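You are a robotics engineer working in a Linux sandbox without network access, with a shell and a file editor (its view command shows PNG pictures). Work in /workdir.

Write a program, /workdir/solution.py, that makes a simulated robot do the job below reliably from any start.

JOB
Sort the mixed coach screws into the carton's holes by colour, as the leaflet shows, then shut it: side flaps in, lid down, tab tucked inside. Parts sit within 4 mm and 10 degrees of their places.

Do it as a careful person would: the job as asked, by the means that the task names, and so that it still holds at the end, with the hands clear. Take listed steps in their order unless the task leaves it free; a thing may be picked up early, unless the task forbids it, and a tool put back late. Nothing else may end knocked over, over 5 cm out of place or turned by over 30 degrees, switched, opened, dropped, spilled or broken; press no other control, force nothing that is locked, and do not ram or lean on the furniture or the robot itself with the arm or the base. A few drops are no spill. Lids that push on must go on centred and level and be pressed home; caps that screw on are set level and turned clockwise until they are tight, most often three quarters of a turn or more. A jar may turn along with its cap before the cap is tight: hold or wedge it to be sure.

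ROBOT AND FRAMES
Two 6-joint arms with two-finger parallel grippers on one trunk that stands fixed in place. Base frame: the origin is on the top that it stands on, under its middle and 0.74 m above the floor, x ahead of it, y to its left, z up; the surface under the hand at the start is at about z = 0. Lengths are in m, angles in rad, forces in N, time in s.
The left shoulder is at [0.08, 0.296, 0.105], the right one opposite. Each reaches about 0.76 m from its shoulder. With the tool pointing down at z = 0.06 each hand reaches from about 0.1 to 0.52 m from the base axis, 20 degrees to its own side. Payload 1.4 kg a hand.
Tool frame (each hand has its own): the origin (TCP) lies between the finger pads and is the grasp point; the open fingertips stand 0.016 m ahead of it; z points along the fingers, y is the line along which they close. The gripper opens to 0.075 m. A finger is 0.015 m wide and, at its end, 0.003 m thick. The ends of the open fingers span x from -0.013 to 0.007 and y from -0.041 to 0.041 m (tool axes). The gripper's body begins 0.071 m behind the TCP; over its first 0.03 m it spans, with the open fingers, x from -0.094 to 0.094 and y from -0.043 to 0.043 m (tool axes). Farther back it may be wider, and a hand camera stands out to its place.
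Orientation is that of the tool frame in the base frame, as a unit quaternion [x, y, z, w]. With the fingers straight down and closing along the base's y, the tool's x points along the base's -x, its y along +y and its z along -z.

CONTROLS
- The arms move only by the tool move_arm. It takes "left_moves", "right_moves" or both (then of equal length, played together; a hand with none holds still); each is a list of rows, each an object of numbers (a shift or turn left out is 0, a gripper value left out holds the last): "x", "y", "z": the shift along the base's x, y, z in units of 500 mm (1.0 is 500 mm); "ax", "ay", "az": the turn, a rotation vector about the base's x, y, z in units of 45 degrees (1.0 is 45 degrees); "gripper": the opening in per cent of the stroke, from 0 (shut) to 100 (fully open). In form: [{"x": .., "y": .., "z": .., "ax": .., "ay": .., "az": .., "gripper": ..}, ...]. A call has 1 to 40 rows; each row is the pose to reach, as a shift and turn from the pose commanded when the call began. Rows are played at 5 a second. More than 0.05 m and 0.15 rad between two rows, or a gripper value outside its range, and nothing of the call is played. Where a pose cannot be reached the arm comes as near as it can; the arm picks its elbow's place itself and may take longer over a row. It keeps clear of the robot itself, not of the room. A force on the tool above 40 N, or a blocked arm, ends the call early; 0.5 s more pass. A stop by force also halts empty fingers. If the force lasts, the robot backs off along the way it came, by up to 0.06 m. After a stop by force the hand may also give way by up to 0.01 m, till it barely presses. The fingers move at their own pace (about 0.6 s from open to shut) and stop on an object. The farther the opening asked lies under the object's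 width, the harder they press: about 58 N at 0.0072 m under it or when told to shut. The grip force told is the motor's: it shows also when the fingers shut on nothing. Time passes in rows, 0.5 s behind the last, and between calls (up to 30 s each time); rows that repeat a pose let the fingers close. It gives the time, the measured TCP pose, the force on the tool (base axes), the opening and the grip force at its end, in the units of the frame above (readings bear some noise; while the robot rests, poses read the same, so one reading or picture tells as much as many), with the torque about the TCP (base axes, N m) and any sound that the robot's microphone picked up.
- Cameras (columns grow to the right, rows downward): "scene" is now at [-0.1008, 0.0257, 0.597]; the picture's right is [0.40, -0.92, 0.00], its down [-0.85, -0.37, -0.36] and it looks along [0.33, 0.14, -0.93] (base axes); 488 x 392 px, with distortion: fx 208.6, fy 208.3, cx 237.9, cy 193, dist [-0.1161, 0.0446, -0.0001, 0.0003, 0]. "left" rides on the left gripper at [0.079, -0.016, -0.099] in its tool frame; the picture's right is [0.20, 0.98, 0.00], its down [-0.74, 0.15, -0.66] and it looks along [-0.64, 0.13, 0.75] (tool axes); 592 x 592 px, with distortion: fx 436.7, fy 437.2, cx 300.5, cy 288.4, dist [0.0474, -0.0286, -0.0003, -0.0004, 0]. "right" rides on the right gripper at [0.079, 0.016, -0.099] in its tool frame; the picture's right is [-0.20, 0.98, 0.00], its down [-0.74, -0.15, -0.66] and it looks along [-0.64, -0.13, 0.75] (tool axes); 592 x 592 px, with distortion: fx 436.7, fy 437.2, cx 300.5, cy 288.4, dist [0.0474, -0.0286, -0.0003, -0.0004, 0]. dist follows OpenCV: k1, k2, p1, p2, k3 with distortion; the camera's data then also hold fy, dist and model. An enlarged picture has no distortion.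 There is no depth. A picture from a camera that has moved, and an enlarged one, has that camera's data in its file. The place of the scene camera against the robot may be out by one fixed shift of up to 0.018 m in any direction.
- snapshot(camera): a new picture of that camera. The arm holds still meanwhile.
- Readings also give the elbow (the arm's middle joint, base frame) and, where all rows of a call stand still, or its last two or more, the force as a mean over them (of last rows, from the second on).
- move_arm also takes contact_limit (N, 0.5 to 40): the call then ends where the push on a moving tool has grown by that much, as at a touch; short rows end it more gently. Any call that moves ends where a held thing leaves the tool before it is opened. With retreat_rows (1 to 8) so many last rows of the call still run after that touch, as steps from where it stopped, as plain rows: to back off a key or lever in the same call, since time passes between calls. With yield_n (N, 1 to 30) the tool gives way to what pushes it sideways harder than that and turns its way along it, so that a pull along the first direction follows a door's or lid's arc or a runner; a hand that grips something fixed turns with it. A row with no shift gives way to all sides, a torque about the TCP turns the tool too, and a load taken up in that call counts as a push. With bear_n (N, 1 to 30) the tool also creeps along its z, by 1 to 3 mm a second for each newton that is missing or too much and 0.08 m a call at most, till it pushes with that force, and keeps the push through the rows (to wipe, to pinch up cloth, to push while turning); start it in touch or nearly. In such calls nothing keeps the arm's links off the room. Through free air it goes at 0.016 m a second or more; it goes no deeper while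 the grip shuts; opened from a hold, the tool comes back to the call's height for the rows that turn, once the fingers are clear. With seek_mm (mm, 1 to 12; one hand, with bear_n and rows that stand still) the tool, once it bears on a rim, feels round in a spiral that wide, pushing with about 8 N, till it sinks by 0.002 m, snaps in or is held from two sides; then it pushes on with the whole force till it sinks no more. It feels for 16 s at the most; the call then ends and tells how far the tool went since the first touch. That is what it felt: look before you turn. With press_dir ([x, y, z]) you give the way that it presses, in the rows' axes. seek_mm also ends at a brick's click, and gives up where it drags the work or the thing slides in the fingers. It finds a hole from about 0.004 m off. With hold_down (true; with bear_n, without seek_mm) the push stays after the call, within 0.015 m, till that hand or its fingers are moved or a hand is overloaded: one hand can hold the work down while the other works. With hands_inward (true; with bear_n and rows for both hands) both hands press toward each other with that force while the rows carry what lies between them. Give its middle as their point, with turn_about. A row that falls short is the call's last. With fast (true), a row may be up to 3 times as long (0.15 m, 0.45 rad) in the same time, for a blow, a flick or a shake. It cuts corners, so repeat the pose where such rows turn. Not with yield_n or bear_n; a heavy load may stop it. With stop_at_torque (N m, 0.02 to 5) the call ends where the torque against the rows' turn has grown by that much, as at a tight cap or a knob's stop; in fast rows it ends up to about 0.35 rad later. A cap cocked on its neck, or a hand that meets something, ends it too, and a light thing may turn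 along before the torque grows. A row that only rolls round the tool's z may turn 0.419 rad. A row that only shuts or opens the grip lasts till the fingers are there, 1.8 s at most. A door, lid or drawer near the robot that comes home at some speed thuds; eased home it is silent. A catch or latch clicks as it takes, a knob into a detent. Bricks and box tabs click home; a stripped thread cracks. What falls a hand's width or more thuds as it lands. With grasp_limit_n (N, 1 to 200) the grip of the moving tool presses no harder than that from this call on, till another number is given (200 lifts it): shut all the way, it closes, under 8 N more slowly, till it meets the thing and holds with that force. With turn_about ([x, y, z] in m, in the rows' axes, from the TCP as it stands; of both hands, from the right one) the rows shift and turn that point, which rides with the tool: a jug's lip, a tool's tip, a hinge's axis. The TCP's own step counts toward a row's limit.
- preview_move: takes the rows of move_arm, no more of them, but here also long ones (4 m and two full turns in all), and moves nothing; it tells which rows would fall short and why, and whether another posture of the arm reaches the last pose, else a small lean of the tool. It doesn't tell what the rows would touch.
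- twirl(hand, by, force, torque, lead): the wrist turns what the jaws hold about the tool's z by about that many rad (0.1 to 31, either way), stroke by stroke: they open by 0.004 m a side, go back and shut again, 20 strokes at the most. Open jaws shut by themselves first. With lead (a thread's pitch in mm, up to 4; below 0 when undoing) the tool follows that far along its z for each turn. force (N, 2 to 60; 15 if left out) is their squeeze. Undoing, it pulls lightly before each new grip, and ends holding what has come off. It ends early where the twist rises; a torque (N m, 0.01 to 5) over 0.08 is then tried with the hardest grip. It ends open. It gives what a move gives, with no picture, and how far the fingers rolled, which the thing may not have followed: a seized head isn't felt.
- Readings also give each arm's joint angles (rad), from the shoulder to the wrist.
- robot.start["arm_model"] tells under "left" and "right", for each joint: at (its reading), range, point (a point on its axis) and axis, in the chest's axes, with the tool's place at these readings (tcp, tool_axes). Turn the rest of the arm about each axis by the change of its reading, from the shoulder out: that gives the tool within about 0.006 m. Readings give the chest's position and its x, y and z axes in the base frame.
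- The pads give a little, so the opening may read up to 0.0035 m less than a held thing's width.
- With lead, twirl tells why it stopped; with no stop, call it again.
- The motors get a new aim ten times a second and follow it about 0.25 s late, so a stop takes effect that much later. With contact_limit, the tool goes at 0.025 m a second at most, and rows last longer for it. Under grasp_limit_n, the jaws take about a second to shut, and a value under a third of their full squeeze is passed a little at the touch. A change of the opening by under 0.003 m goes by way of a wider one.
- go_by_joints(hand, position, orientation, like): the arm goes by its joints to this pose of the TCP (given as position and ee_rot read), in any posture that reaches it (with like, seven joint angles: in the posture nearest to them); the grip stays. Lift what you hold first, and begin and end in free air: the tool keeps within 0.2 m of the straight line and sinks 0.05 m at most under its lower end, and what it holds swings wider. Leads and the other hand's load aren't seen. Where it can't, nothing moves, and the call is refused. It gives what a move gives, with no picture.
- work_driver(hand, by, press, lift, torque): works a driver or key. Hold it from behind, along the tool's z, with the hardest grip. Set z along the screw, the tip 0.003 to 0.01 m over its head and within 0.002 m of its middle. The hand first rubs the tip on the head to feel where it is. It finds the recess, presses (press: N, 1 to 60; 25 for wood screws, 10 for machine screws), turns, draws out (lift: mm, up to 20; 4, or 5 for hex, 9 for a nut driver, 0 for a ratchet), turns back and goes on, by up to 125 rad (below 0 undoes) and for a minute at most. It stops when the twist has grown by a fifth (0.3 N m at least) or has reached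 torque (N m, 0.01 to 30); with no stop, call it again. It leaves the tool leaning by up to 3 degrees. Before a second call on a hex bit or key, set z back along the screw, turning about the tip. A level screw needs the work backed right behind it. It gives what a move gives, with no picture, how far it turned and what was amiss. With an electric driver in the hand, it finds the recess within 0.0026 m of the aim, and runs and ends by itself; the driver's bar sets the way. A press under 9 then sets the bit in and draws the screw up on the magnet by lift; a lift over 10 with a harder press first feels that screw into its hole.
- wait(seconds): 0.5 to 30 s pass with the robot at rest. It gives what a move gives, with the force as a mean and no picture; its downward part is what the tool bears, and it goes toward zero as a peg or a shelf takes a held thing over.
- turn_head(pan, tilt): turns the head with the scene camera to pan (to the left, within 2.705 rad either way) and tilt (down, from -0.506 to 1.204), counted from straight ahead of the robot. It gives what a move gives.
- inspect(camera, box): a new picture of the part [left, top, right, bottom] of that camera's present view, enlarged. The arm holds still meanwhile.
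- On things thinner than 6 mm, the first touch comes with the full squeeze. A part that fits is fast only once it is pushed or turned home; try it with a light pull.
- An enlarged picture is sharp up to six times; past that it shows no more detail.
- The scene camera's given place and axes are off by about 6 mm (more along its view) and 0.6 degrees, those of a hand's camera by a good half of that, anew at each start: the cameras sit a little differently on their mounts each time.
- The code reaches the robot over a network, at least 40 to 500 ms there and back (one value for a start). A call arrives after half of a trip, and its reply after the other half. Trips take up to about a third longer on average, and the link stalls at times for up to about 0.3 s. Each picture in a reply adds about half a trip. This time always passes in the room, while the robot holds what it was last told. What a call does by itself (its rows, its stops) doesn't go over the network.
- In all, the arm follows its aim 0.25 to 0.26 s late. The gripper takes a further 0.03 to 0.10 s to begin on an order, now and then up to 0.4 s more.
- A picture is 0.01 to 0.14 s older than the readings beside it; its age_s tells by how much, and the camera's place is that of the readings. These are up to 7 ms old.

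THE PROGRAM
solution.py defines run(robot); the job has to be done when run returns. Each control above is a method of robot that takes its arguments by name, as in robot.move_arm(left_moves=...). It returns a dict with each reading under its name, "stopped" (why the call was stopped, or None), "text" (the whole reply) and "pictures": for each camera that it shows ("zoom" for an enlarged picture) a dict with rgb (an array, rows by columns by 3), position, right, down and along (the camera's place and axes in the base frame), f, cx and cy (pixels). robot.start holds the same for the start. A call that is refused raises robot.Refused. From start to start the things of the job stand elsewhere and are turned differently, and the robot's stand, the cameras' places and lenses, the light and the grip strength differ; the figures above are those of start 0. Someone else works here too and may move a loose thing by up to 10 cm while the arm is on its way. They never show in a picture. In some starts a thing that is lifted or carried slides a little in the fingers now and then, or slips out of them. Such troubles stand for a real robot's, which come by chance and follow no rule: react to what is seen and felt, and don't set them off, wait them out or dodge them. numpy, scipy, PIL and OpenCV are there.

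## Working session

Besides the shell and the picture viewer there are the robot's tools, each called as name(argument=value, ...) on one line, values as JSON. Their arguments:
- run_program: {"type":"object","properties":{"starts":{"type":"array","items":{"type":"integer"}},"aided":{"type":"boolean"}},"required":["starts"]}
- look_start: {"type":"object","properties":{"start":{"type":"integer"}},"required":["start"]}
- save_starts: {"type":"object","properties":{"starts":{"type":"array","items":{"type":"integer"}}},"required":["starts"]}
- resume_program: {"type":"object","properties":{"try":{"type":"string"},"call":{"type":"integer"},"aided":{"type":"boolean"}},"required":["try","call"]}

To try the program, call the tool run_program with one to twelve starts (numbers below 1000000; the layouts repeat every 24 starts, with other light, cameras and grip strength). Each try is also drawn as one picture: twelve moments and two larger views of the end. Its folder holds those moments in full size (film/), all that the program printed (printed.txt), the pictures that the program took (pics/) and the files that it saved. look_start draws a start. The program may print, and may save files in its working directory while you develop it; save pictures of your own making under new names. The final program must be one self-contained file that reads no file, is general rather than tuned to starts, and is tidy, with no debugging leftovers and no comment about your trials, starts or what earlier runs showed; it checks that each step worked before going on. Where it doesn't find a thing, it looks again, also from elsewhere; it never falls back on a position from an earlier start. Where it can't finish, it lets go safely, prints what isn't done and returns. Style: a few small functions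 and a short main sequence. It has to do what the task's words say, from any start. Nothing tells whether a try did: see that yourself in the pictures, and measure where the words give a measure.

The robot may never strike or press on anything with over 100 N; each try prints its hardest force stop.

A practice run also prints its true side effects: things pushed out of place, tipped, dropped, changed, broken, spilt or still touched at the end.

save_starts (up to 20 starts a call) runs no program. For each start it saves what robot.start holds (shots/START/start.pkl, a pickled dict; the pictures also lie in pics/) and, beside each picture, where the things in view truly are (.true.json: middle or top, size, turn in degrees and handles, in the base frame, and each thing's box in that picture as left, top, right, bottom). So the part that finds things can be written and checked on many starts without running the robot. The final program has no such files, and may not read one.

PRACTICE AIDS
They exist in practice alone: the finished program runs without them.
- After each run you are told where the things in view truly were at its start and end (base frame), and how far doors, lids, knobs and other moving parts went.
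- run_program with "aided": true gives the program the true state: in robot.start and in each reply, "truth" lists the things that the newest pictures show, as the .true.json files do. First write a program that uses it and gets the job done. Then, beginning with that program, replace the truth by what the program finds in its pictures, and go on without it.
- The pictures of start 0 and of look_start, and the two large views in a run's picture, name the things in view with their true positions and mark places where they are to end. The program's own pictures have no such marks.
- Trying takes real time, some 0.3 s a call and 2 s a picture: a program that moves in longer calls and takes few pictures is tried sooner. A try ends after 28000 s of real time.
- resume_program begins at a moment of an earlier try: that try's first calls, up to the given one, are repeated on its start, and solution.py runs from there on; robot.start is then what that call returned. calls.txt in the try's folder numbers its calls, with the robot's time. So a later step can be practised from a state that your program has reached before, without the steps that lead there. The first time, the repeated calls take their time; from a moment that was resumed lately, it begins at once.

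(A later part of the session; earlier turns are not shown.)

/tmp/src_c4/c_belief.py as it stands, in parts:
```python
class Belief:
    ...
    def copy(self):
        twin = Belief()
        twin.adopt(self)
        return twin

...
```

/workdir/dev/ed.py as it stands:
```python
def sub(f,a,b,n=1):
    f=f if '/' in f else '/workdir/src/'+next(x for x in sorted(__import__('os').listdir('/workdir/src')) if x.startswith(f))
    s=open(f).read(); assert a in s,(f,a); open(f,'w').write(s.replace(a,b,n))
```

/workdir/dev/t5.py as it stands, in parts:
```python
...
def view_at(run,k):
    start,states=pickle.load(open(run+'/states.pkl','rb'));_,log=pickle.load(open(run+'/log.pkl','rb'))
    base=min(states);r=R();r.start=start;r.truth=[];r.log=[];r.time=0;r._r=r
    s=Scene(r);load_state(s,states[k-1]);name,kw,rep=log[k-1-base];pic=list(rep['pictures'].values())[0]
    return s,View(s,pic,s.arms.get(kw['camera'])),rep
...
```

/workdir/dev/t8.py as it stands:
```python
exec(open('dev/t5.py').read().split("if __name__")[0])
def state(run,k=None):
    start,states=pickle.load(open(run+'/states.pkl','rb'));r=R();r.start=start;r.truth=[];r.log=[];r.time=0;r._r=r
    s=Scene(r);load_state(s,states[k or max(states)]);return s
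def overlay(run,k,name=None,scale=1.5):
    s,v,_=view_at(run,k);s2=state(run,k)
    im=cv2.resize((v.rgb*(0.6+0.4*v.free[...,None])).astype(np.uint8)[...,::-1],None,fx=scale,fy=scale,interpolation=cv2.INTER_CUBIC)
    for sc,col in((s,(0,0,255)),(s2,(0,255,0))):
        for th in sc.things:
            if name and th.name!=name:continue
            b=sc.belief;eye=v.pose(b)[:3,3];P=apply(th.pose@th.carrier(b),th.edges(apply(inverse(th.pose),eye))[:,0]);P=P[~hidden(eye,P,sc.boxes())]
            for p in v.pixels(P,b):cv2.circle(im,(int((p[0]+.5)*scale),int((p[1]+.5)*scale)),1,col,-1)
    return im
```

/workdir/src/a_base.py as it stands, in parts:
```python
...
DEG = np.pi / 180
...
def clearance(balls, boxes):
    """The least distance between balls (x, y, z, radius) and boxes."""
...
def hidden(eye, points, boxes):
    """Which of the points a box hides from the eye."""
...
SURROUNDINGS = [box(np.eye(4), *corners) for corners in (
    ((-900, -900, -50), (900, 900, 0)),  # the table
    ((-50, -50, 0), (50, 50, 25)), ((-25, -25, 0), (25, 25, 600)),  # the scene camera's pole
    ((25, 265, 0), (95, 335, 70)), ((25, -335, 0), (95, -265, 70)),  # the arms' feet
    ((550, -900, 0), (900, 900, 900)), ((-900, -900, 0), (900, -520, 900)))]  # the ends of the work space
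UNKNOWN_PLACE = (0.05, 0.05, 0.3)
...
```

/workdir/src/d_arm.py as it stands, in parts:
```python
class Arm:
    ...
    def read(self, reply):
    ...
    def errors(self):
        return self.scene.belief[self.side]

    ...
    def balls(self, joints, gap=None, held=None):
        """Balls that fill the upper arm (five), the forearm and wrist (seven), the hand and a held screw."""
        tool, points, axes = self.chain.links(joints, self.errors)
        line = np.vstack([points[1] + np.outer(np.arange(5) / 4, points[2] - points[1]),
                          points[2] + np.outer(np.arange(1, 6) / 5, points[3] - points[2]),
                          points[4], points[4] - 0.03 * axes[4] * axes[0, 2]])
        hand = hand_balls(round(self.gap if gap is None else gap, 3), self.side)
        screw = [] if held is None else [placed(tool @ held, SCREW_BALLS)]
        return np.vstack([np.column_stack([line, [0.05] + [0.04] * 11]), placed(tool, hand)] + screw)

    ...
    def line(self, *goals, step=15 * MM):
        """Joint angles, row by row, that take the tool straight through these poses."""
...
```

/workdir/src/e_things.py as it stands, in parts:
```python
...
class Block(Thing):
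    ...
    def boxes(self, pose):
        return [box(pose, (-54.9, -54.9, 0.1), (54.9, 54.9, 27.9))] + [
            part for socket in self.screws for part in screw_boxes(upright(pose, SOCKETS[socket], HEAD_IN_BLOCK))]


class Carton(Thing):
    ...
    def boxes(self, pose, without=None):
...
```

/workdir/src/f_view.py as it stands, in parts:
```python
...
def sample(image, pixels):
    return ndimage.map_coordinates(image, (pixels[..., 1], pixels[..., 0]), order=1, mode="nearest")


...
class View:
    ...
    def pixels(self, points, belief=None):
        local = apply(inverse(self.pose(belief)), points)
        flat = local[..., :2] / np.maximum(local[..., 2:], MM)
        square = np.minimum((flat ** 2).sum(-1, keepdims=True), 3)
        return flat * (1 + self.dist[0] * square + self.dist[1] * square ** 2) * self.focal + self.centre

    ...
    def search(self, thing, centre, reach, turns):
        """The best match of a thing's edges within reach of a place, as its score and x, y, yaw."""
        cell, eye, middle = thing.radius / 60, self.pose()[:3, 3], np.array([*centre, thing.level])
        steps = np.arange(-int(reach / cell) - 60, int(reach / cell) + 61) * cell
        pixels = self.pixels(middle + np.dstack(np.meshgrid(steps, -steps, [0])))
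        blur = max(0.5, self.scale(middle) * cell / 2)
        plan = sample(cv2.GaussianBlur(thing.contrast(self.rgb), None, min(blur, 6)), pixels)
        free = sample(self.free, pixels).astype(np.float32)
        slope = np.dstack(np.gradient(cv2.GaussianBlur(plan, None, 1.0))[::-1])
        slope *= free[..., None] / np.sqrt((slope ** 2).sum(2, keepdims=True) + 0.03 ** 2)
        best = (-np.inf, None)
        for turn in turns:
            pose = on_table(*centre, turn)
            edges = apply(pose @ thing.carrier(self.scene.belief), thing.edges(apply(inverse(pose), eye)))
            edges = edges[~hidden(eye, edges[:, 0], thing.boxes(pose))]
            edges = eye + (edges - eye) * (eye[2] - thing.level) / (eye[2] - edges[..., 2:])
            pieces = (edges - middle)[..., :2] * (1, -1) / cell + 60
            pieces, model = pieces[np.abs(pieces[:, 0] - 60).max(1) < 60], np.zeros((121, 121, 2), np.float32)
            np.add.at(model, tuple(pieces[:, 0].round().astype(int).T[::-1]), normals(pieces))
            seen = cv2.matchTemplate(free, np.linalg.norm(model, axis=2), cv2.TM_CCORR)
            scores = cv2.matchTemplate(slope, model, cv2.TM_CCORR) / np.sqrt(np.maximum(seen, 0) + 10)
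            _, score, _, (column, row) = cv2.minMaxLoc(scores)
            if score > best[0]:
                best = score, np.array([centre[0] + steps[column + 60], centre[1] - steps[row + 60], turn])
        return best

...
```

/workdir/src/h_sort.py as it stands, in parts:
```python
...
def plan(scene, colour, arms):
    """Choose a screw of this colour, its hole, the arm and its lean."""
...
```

View /workdir/dev/v.png

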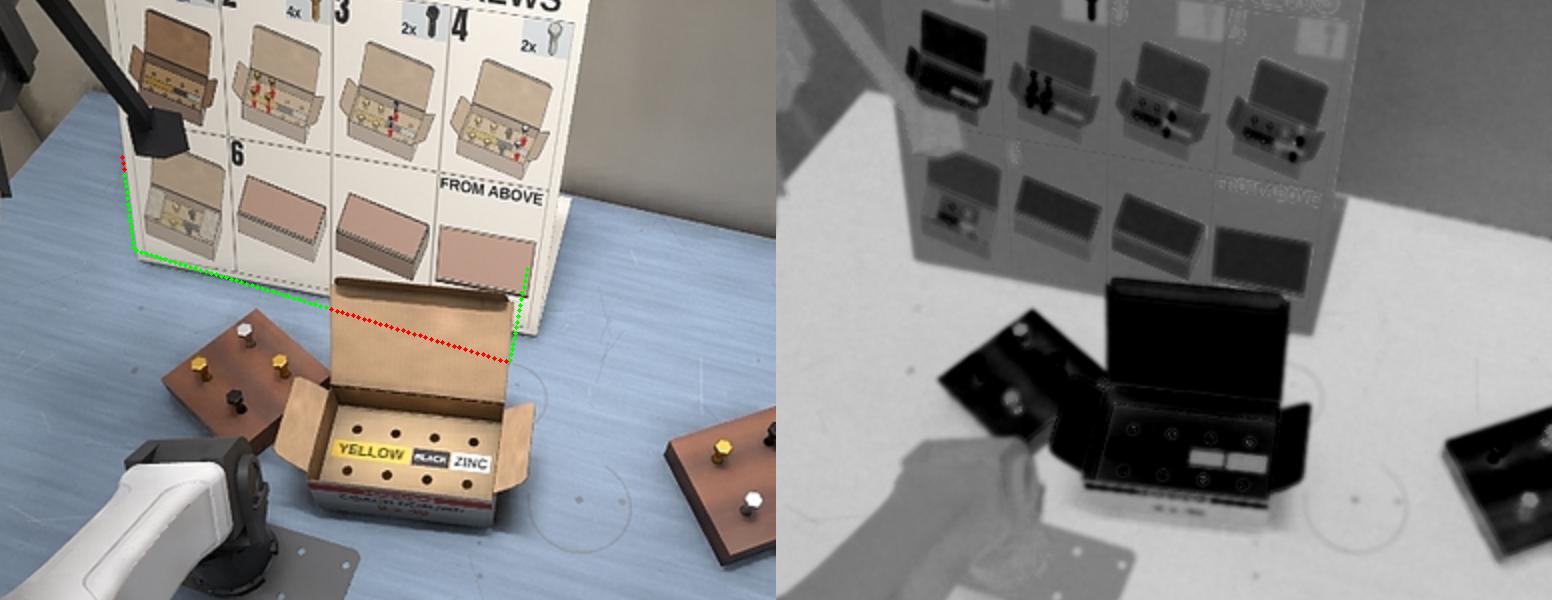

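View /workdir/runs/036_start33/film.png

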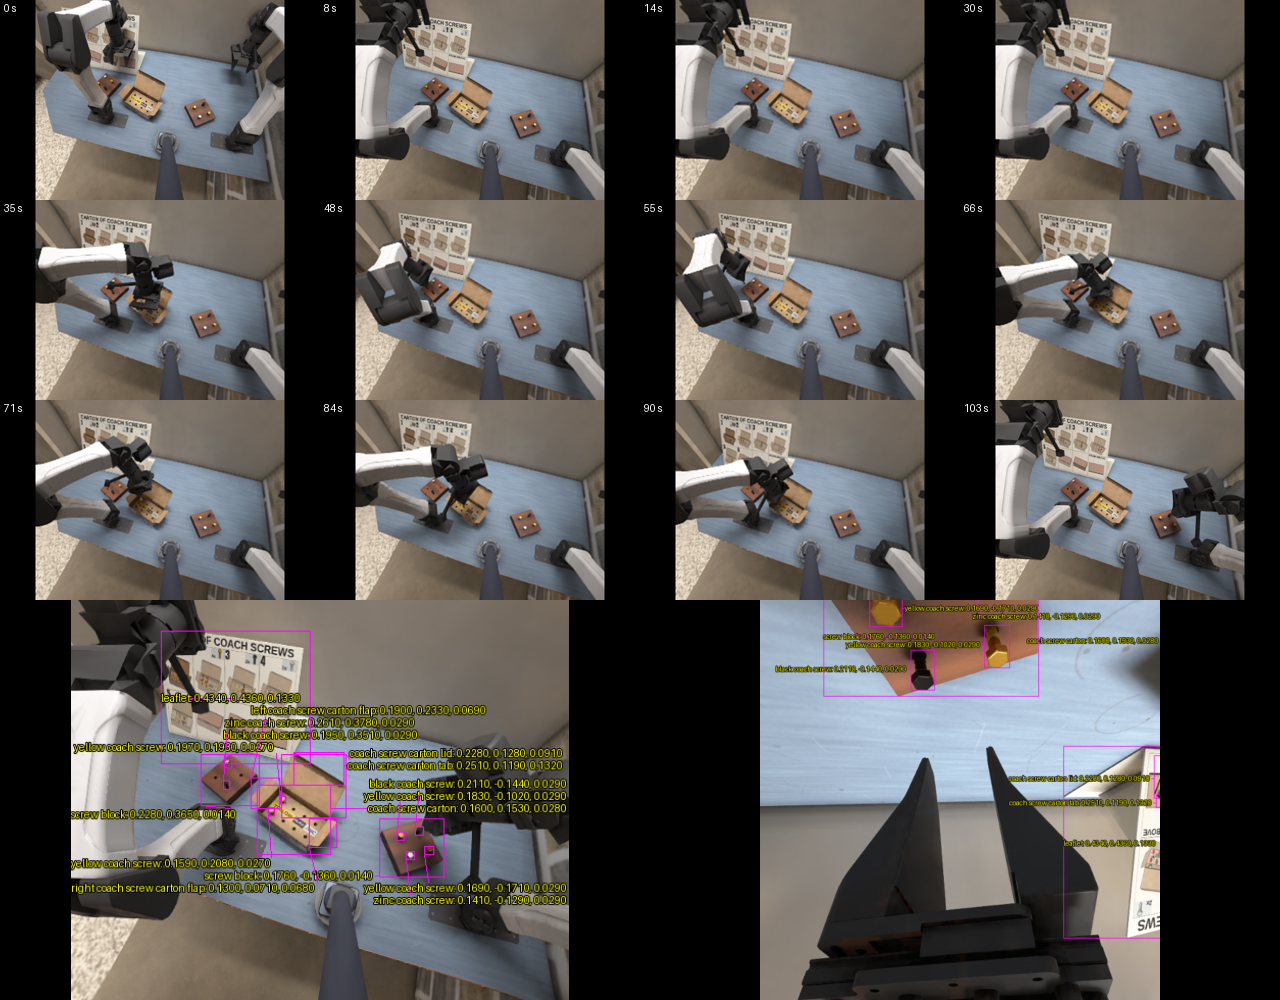

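```bash
cd /workdir && python3 - <<'E'
exec(open('dev/t8.py').read())
s=state('runs/036_start33');a=s.arms['right'];st,log=pickle.load(open('runs/036_start33/log.pkl','rb'));print(a.joints);a.read(log[-1][2]);print(a.joints,a.errors[:6]/DEG,a.errors[14:]*1000)
b=a.balls(a.joints);M=cdist(b[12:,:3],b[:5,:3])-b[12:,3:]-b[:5,3];i,j=np.unravel_index(M.argmin(),M.shape);print(M.min()*1000,b[12+i]*1000,b[j]*1000,b[-1]*1000)
print(b[:12]*1000,[clearance(b[1:],[x])*1000 for x in SURROUNDINGS])
print(log[-1][2]['text'][-400:]);print(st['arm_model']['right']['point'])
import glob
for f in glob.glob('runs/03[46]*/log.pkl'):
    for i,e in enumerate(pickle.load(open(f,'rb'))[1]):
        for l in e[2]['text'].split('\n'):
            if 'leant' in l or 'reach' in l:print(f[5:16],i+1,l[:150])
E
python3 -c "
from PIL import Image
a=Image.open('/workdir/runs/036_start33/film/'+sorted(__import__('os').listdir('/workdir/runs/036_start33/film'))[-1]);print(a.size);a.resize((a.size[0]*2,a.size[1]*2),Image.BICUBIC).save('/workdir/dev/v.png')"
```

```text
[ 0.99 -0.6   2.2   1.04  1.73  0.51]
[ 0.99 -0.6   2.2   1.04  1.73  0.51] [ 0.69  0.08  0.8   0.79  0.64 -2.17] [ 1.08 -2.36 -0.12  0.4  -4.75]
59.51376878004705 [  49.4  -196.86  196.91   20.  ] [  71.35 -285.64  105.2    50.  ] [  49.4  -196.86  196.91   20.  ]
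[[  71.35 -285.64  105.2    50.  ]
 [  50.87 -317.39  159.34   40.  ]
 [  30.4  -349.13  213.47   40.  ]
 [   9.92 -380.87  267.61   40.  ]
 [ -10.55 -412.62  321.74   40.  ]
 [  15.95 -370.93  331.92   40.  ]
 [  42.46 -329.25  342.1    40.  ]
 [  68.97 -287.57  352.28   40.  ]
 [  95.47 -245.88  362.46   40.  ]
 [ 121.98 -204.2   372.65   40.  ]
 [ 159.18 -146.16  324.91   40.  ]
 [ 173.47 -123.62  338.62   40.  ]] [np.float64(119.33865700325016), np.float64(170.33113963783782), np.float64(134.35122107091718), np.float64(399.9728413938091), np.float64(49.33865700325016), np.float64(312.9169950634367), np.float64(67.3843898449887)]
right_elbow: [-0.0115, -0.4094, 0.3239]
right joints allow a turn about the tool's z of: [1.571, -2.967]
the right forearm leant on something, up to 11 N
chest position: [-0.0, -0.0001, 0.1051]
chest axes: [[1.0, 0.0, 0.0], [0.0, 1.0, 0.0], [0.0, 0.0, 1.0]]
head pan, tilt: [0.298, 1.052]
stops so far: 1
stopped in row 13 (right hand): the arm was blocked; the commanded pose is now the measured one
[[0.06, -0.3, -0.0409], [0.08, -0.2999, 0.0], [0.08, -0.2999, 0.0], [0.197, -0.2991, 0.2367], [0.4486, -0.2976, 0.2537], [0.4859, -0.2974, 0.1786], [0.4454, -0.2975, 0.1445]]
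034_start2/ 58 left hand out of reach, approached as far as the arm can: row 4 (row 4: the arm would meet the robot's body; short by 0.004 m and 0.0 rad)
034_start0/ 208 left hand out of reach, approached as far as the arm can: row 4 (row 4: the arm would meet the robot's body; short by 0.003 m and 0.017 rad)
036_start33 65 the right forearm leant on something, up to 11 N
(640, 400)
```

View /workdir/dev/v.png

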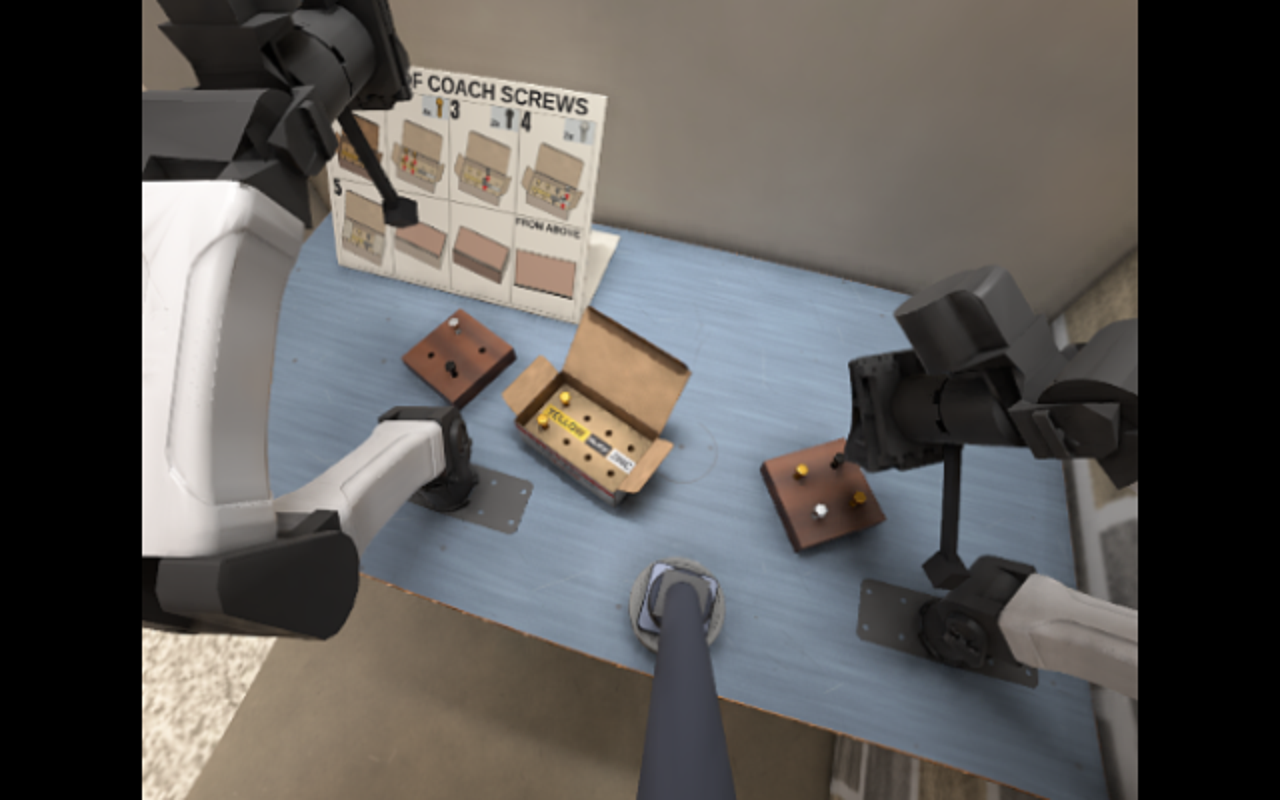

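```bash
cd /workdir && python3 - <<'E'
exec(open('dev/t8.py').read())
ims=[]
for run in sorted(glob.glob('runs/036*')):
    st,log=pickle.load(open(run+'/log.pkl','rb'))
    E=np.array([e[2]['right_elbow']+e[2]['right_joint angles'] for e in log if 'right_elbow' in e[2]]);i=E[:,1].argmin()
    s,v,_=view_at(run,9);s=state(run);v.scene=s
    g=np.dstack(np.meshgrid(np.arange(-.1,.7,.002),np.arange(-.3,-.7,-.002),[0]));px=v.pixels(g);im=np.dstack([sample(v.rgb[...,c],px) for c in (2,1,0)]).astype(np.uint8).copy()
    for y in (-.4,-.45,-.5,-.55):cv2.line(im,(0,int((-.3-y)/.002)),(30,int((-.3-y)/.002)),(0,0,255))
    for x in (0,.5,.55,.6):cv2.line(im,(int((x+.1)/.002),0),(int((x+.1)/.002),20),(0,0,255))
    cv2.putText(im,run[-2:],(180,20),0,.7,(0,255,0),2);ims.append(im);print(run[-2:],E[i,:3]*1000,E[i,3:])
cv2.imwrite('dev/v.png',np.vstack([np.hstack(ims[i:i+3]) for i in range(0,12,3)]))
E
```

```text
24 [  53.1 -316.8  366.4] [ 1.24 -0.14  0.    1.96  1.08  1.9   1.04]
26 [-111.  -299.7  288.2] [-0.   -0.8   0.    1.95  0.5   1.56 -0.  ]
27 [  47.8 -351.7  359.7] [ 1.36 -0.28  0.    2.06  1.13  1.9   1.05]
29 [   6.6 -351.5  354.3] [ 0.78 -0.36  0.    2.13  0.97  1.67  0.24]
30 [-111.6 -304.1  291.5] [ 0.01 -0.8   0.    1.96  0.49  1.59 -0.  ]
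31 [  31.  -366.8  351.3] [ 1.11 -0.36  0.    2.27  1.19  1.94  1.59]
32 [  58.3 -304.9  367. ] [ 1.09 -0.09  0.    2.07  1.17  1.22 -1.53]
33 [ -11.5 -409.4  323.9] [ 0.99 -0.6   0.    2.2   1.04  1.73  0.51]
34 [  58.7 -302.6  366.2] [ 0.82 -0.09  0.    2.08  0.9   1.86  0.99]
35 [ -24.9 -396.5  324. ] [ 0.85 -0.59  0.    2.42  1.03  1.78  0.58]
36 [ -26.7 -378.2  333.5] [ 0.73 -0.53  0.    2.2   1.29  1.92  1.17]
37 [  40.6 -378.7  351.1] [ 1.33 -0.4   0.    2.12  1.31  1.96  1.26]
```

View /workdir/dev/v.png

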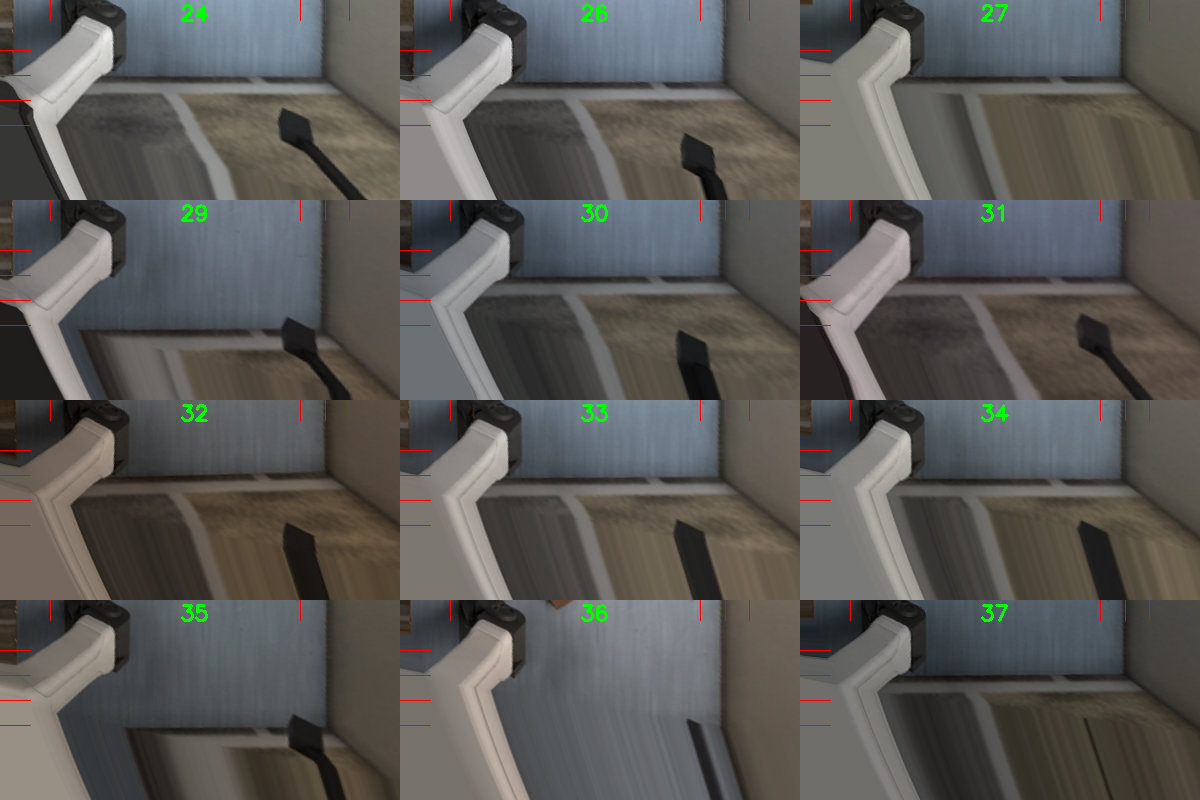

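```bash
cd /workdir && python3 - <<'E'
exec(open('/workdir/dev/ed.py').read())
sub('a','((550, -900, 0), (900, 900, 900)), ((-900, -900, 0), (900, -520, 900))','((540, -900, 0), (900, 900, 900)), ((-900, -900, 0), (900, -445, 900))')
sub('d','[0.05] + [0.04] * 11','[0.05, 0.04, 0.04, 0.04, 0.05] + [0.04] * 7')
sub('f','''        free = sample(self.free, pixels).astype(np.float32)
''','''        others = self.scene.boxes(without=thing, near=middle, within=1.5 * steps[-1])
        covered = hidden(eye, places.reshape(-1, 3), others).reshape(plan.shape)
        free = (sample(self.free, pixels) * ~ndimage.binary_dilation(covered, iterations=2)).astype(np.float32)
''')
sub('f','''        pixels = self.pixels(middle + np.dstack(np.meshgrid(steps, -steps, [0])))
''','''        places = middle + np.dstack(np.meshgrid(steps, -steps, [0]))
        pixels = self.pixels(places)
''')
sub('f','others = self.scene.boxes(without=thing, near=middle, within=1.5 * steps[-1])\n        covered = hidden(eye, places.reshape(-1, 3), others)','covered = hidden(eye, places.reshape(-1, 3), self.scene.boxes(without=thing))')
E
(python3 dev/t2.py $(seq 0 11) > /tmp/a.txt 2>&1 & python3 dev/t2.py $(seq 12 23) > /tmp/b.txt 2>&1; wait); cat /tmp/a.txt /tmp/b.txt | sed 's/ | l[0-9]:[^|]*//g'
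```

```text
0 2 18s l0:8 0.9 | r2:22 0.9  | r3:22 0.9  | r4:22 0.9 | l7:8 0.9  | r6:8 0.9 
1 2 15s l0:22 0.9 | r2:22 1.0  | r3:22 0.6  | r5:8 1.0 | l7:15 0.9  | r6:15 0.9 
2 2 15s l0:22 0.9 | r3:22 1.0  | r2:29 1.0  | r4:22 1.0 | l7:22 0.9  | r6:22 1.0 
3 2 13s l0:22 0.9 | r2:22 0.9  | r3:15 0.9  | r4:22 0.9 | l6:15 0.9  | r7:22 0.9 
4 2 15s l0:22 0.9 | r2:22 1.0  | r3:22 1.0  | r4:22 1.0 | l6:22 0.9  | r7:22 0.9 
5 2 16s l0:22 1.0 | r2:22 1.0  | r3:22 1.0  | r4:22 1.0 | l7:8 0.9  | r6:22 1.0 
6 2 20s l0:22 0.9 | r2:22 0.8  | r3:29 0.8 50/0 | r4:22 0.8 50/0| l6:22 0.9  | r7:22 0.9 
7 2 18s l0:22 0.6 | r2:22 0.9  | r3:22 0.8  | r4:22 0.9 | l6:22 0.6  | r7:22 0.8 
8 2 17s l0:22 0.9 | r2:22 0.8  | r3:22 0.8  | r4:22 0.8 | l6:22 0.9  | r7:22 0.8 
9 2 18s l0:22 0.9 | r3:22 1.0  | r2:15 1.0  | r5:22 1.0 | l6:22 0.9  | r7:15 0.9 
10 2 17s l0:8 0.9 50/25| r2:22 0.9  | r3:22 0.9  | r4:22 0.9 | l7:8 0.9 50/0 | r6:22 0.9 
11 2 15s l1:15 1.0 | r2:22 1.0  | r3:22 0.6  | r5:15 1.0 | l6:22 0.6  | r7:15 0.9 
12 2 17s l0:22 0.9 | r3:15 0.9  | r2:22 0.6 0/25 | r5:15 0.9 | l6:22 0.9  | r7:22 0.6 0/25
13 2 16s l0:22 0.9 | r2:22 0.9 25/0 | r3:22 0.8 -25/0 | r4:22 0.9 25/0| l6:22 1.0  | r7:22 0.8 -25/0
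14 2 15s l1:8 0.9 | r2:22 0.9  | r3:22 0.9  | r4:22 0.9 | l6:22 1.0  | r7:22 0.8 -25/0
15 2 13s l0:22 0.9 | r2:22 0.9  | r3:22 0.9  | r4:22 0.9 | l6:22 0.9  | r7:22 0.9 
16 2 14s l1:22 0.9 | r2:22 0.9  | r3:22 0.9  | r4:22 0.9 | l6:22 0.9  | r7:22 0.9 
17 2 16s l0:22 0.9 | r2:22 0.8 -25/25 | r3:22 0.8 25/0 | r4:22 0.8 25/25| l6:22 0.9  | r7:22 0.8 -25/0
18 2 20s l1:15 0.9 | r2:22 0.9 25/0 | r3:22 0.7  | r4:22 0.9 25/0| l6:22 1.0  | r7:22 0.8 310/0
19 2 17s l0:22 0.9 -25/0| r3:22 1.0  | r2:22 1.0  | r5:22 1.0 | l6:22 0.9 -25/0 | r7:22 1.0 
20 2 16s l1:15 0.9 | r3:22 0.9  | r2:22 0.9  | r5:22 0.9 | l6:22 0.6  | r7:22 0.9 
21 2 17s l0:22 0.9 | r2:22 0.9  | r3:22 0.9  | r4:22 0.9 | l6:22 0.9  | r7:22 0.9 
22 2 16s l0:22 0.9 | r2:22 0.9  | r3:15 1.0 0/25 | r4:22 1.0 | l6:22 0.9  | r7:15 0.9 
23 2 17s l0:22 0.9 | r2:22 1.0  | r3:29 0.6  | r5:15 1.0 | l6:22 0.9  | r7:8 1.0 
```

```bash
cd /workdir && python3 - <<'E'
import re,glob,numpy as np
H=[(x,y) for x in(-51,-17,17,51) for y in(20,-20)]
for f in sorted(glob.glob('runs/03[46]*/notes.txt')):
    o=[]
    for l in open(f):
        m=re.search(r'over hole (\d)(.*)',l)
        if m:
            h=H[int(m[1])]
            c=[(int(a)-h[0],int(b)-h[1],int(z),int(t)) for a,b,z,t in re.findall(r'\[\s*(-?\d+)\s+(-?\d+)\s+(-?\d+)\] t(\d+)',m[2]) if int(z)>40]
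            o.append('%d,%d,%d t%d'%c[0] if c else '?')
    print(f[5:16],' | '.join(o))
E
```

```text
034_start0/ -1,-1,55 t0 | 0,-1,56 t0 | 0,1,56 t1 | 0,1,57 t0 | 0,1,56 t0 | -1,-2,56 t0 | -1,-1,56 t1 | 1,1,56 t0
034_start2/ -1,0,55 t0 | -1,-1,56 t0
034_start3/ 0,0,56 t1 | -1,-1,56 t1 | 0,1,58 t0
034_start4/ 0,1,57 t0 | 1,1,56 t2 | 1,0,56 t4 | 0,0,57 t4 | 2,-1,54 t1 | -2,1,56 t2 | -2,2,56 t1 | -1,0,56 t1
034_start5/ -1,2,56 t1 | -1,0,55 t2 | 0,1,54 t2 | 1,0,55 t0 | 1,2,56 t2 | -2,1,56 t0 | -2,-1,56 t2 | 0,0,55 t2
034_start6/ 2,-2,54 t0 | 1,-1,56 t1 | 2,0,55 t1
036_start24 0,3,56 t0 | 2,0,56 t0 | 1,0,56 t1 | 0,1,58 t1 | 0,0,56 t0 | -1,1,55 t1 | 0,0,56 t1 | 1,0,57 t1
036_start26 
036_start27 0,1,56 t1 | -1,2,56 t1 | 1,-1,56 t0 | 2,0,56 t1 | 2,0,53 t1 | 0,2,56 t0 | -1,1,56 t0 | 0,1,56 t1
036_start29 0,2,56 t2 | 0,0,56 t2 | 2,1,57 t1 | -2,0,56 t0 | 0,-1,56 t0
036_start30 1,-1,56 t0 | -1,0,55 t0
036_start31 0,0,57 t0 | 0,-1,55 t0 | 1,1,59 t1 | 0,1,56 t1 | 1,1,54 t1 | 0,-1,57 t1 | -2,0,56 t0 | 1,3,56 t0
036_start32 0,-1,56 t1 | -1,0,56 t1 | -1,1,55 t3 | -2,2,57 t1 | -1,0,55 t0 | -2,-1,56 t2 | 0,-3,55 t2 | -3,-1,55 t1
036_start33 0,1,56 t2 | 1,1,55 t2
036_start34 -1,-1,56 t1 | 0,0,56 t1 | 1,-1,56 t1 | 0,0,52 t1 | 1,0,56 t1 | 0,-1,56 t1 | 0,0,56 t2 | -2,2,56 t1
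036_start35 -1,1,56 t1 | 1,1,56 t1 | 0,0,55 t1 | -1,0,55 t0 | 1,-1,55 t1 | -1,1,56 t2 | 0,1,56 t1 | -1,-2,55 t0
036_start36 0,-1,57 t1 | 2,-2,55 t1 | 0,-1,56 t1 | -2,0,54 t0 | -1,-1,55 t0 | 1,0,56 t1 | 1,-1,56 t0 | -1,0,55 t1
036_start37 0,-1,55 t1 | 0,2,56 t1 | 0,0,58 t2 | 1,0,57 t1 | 1,1,56 t1 | 1,0,56 t1 | -2,0,54 t1 | -2,0,56 t2
```

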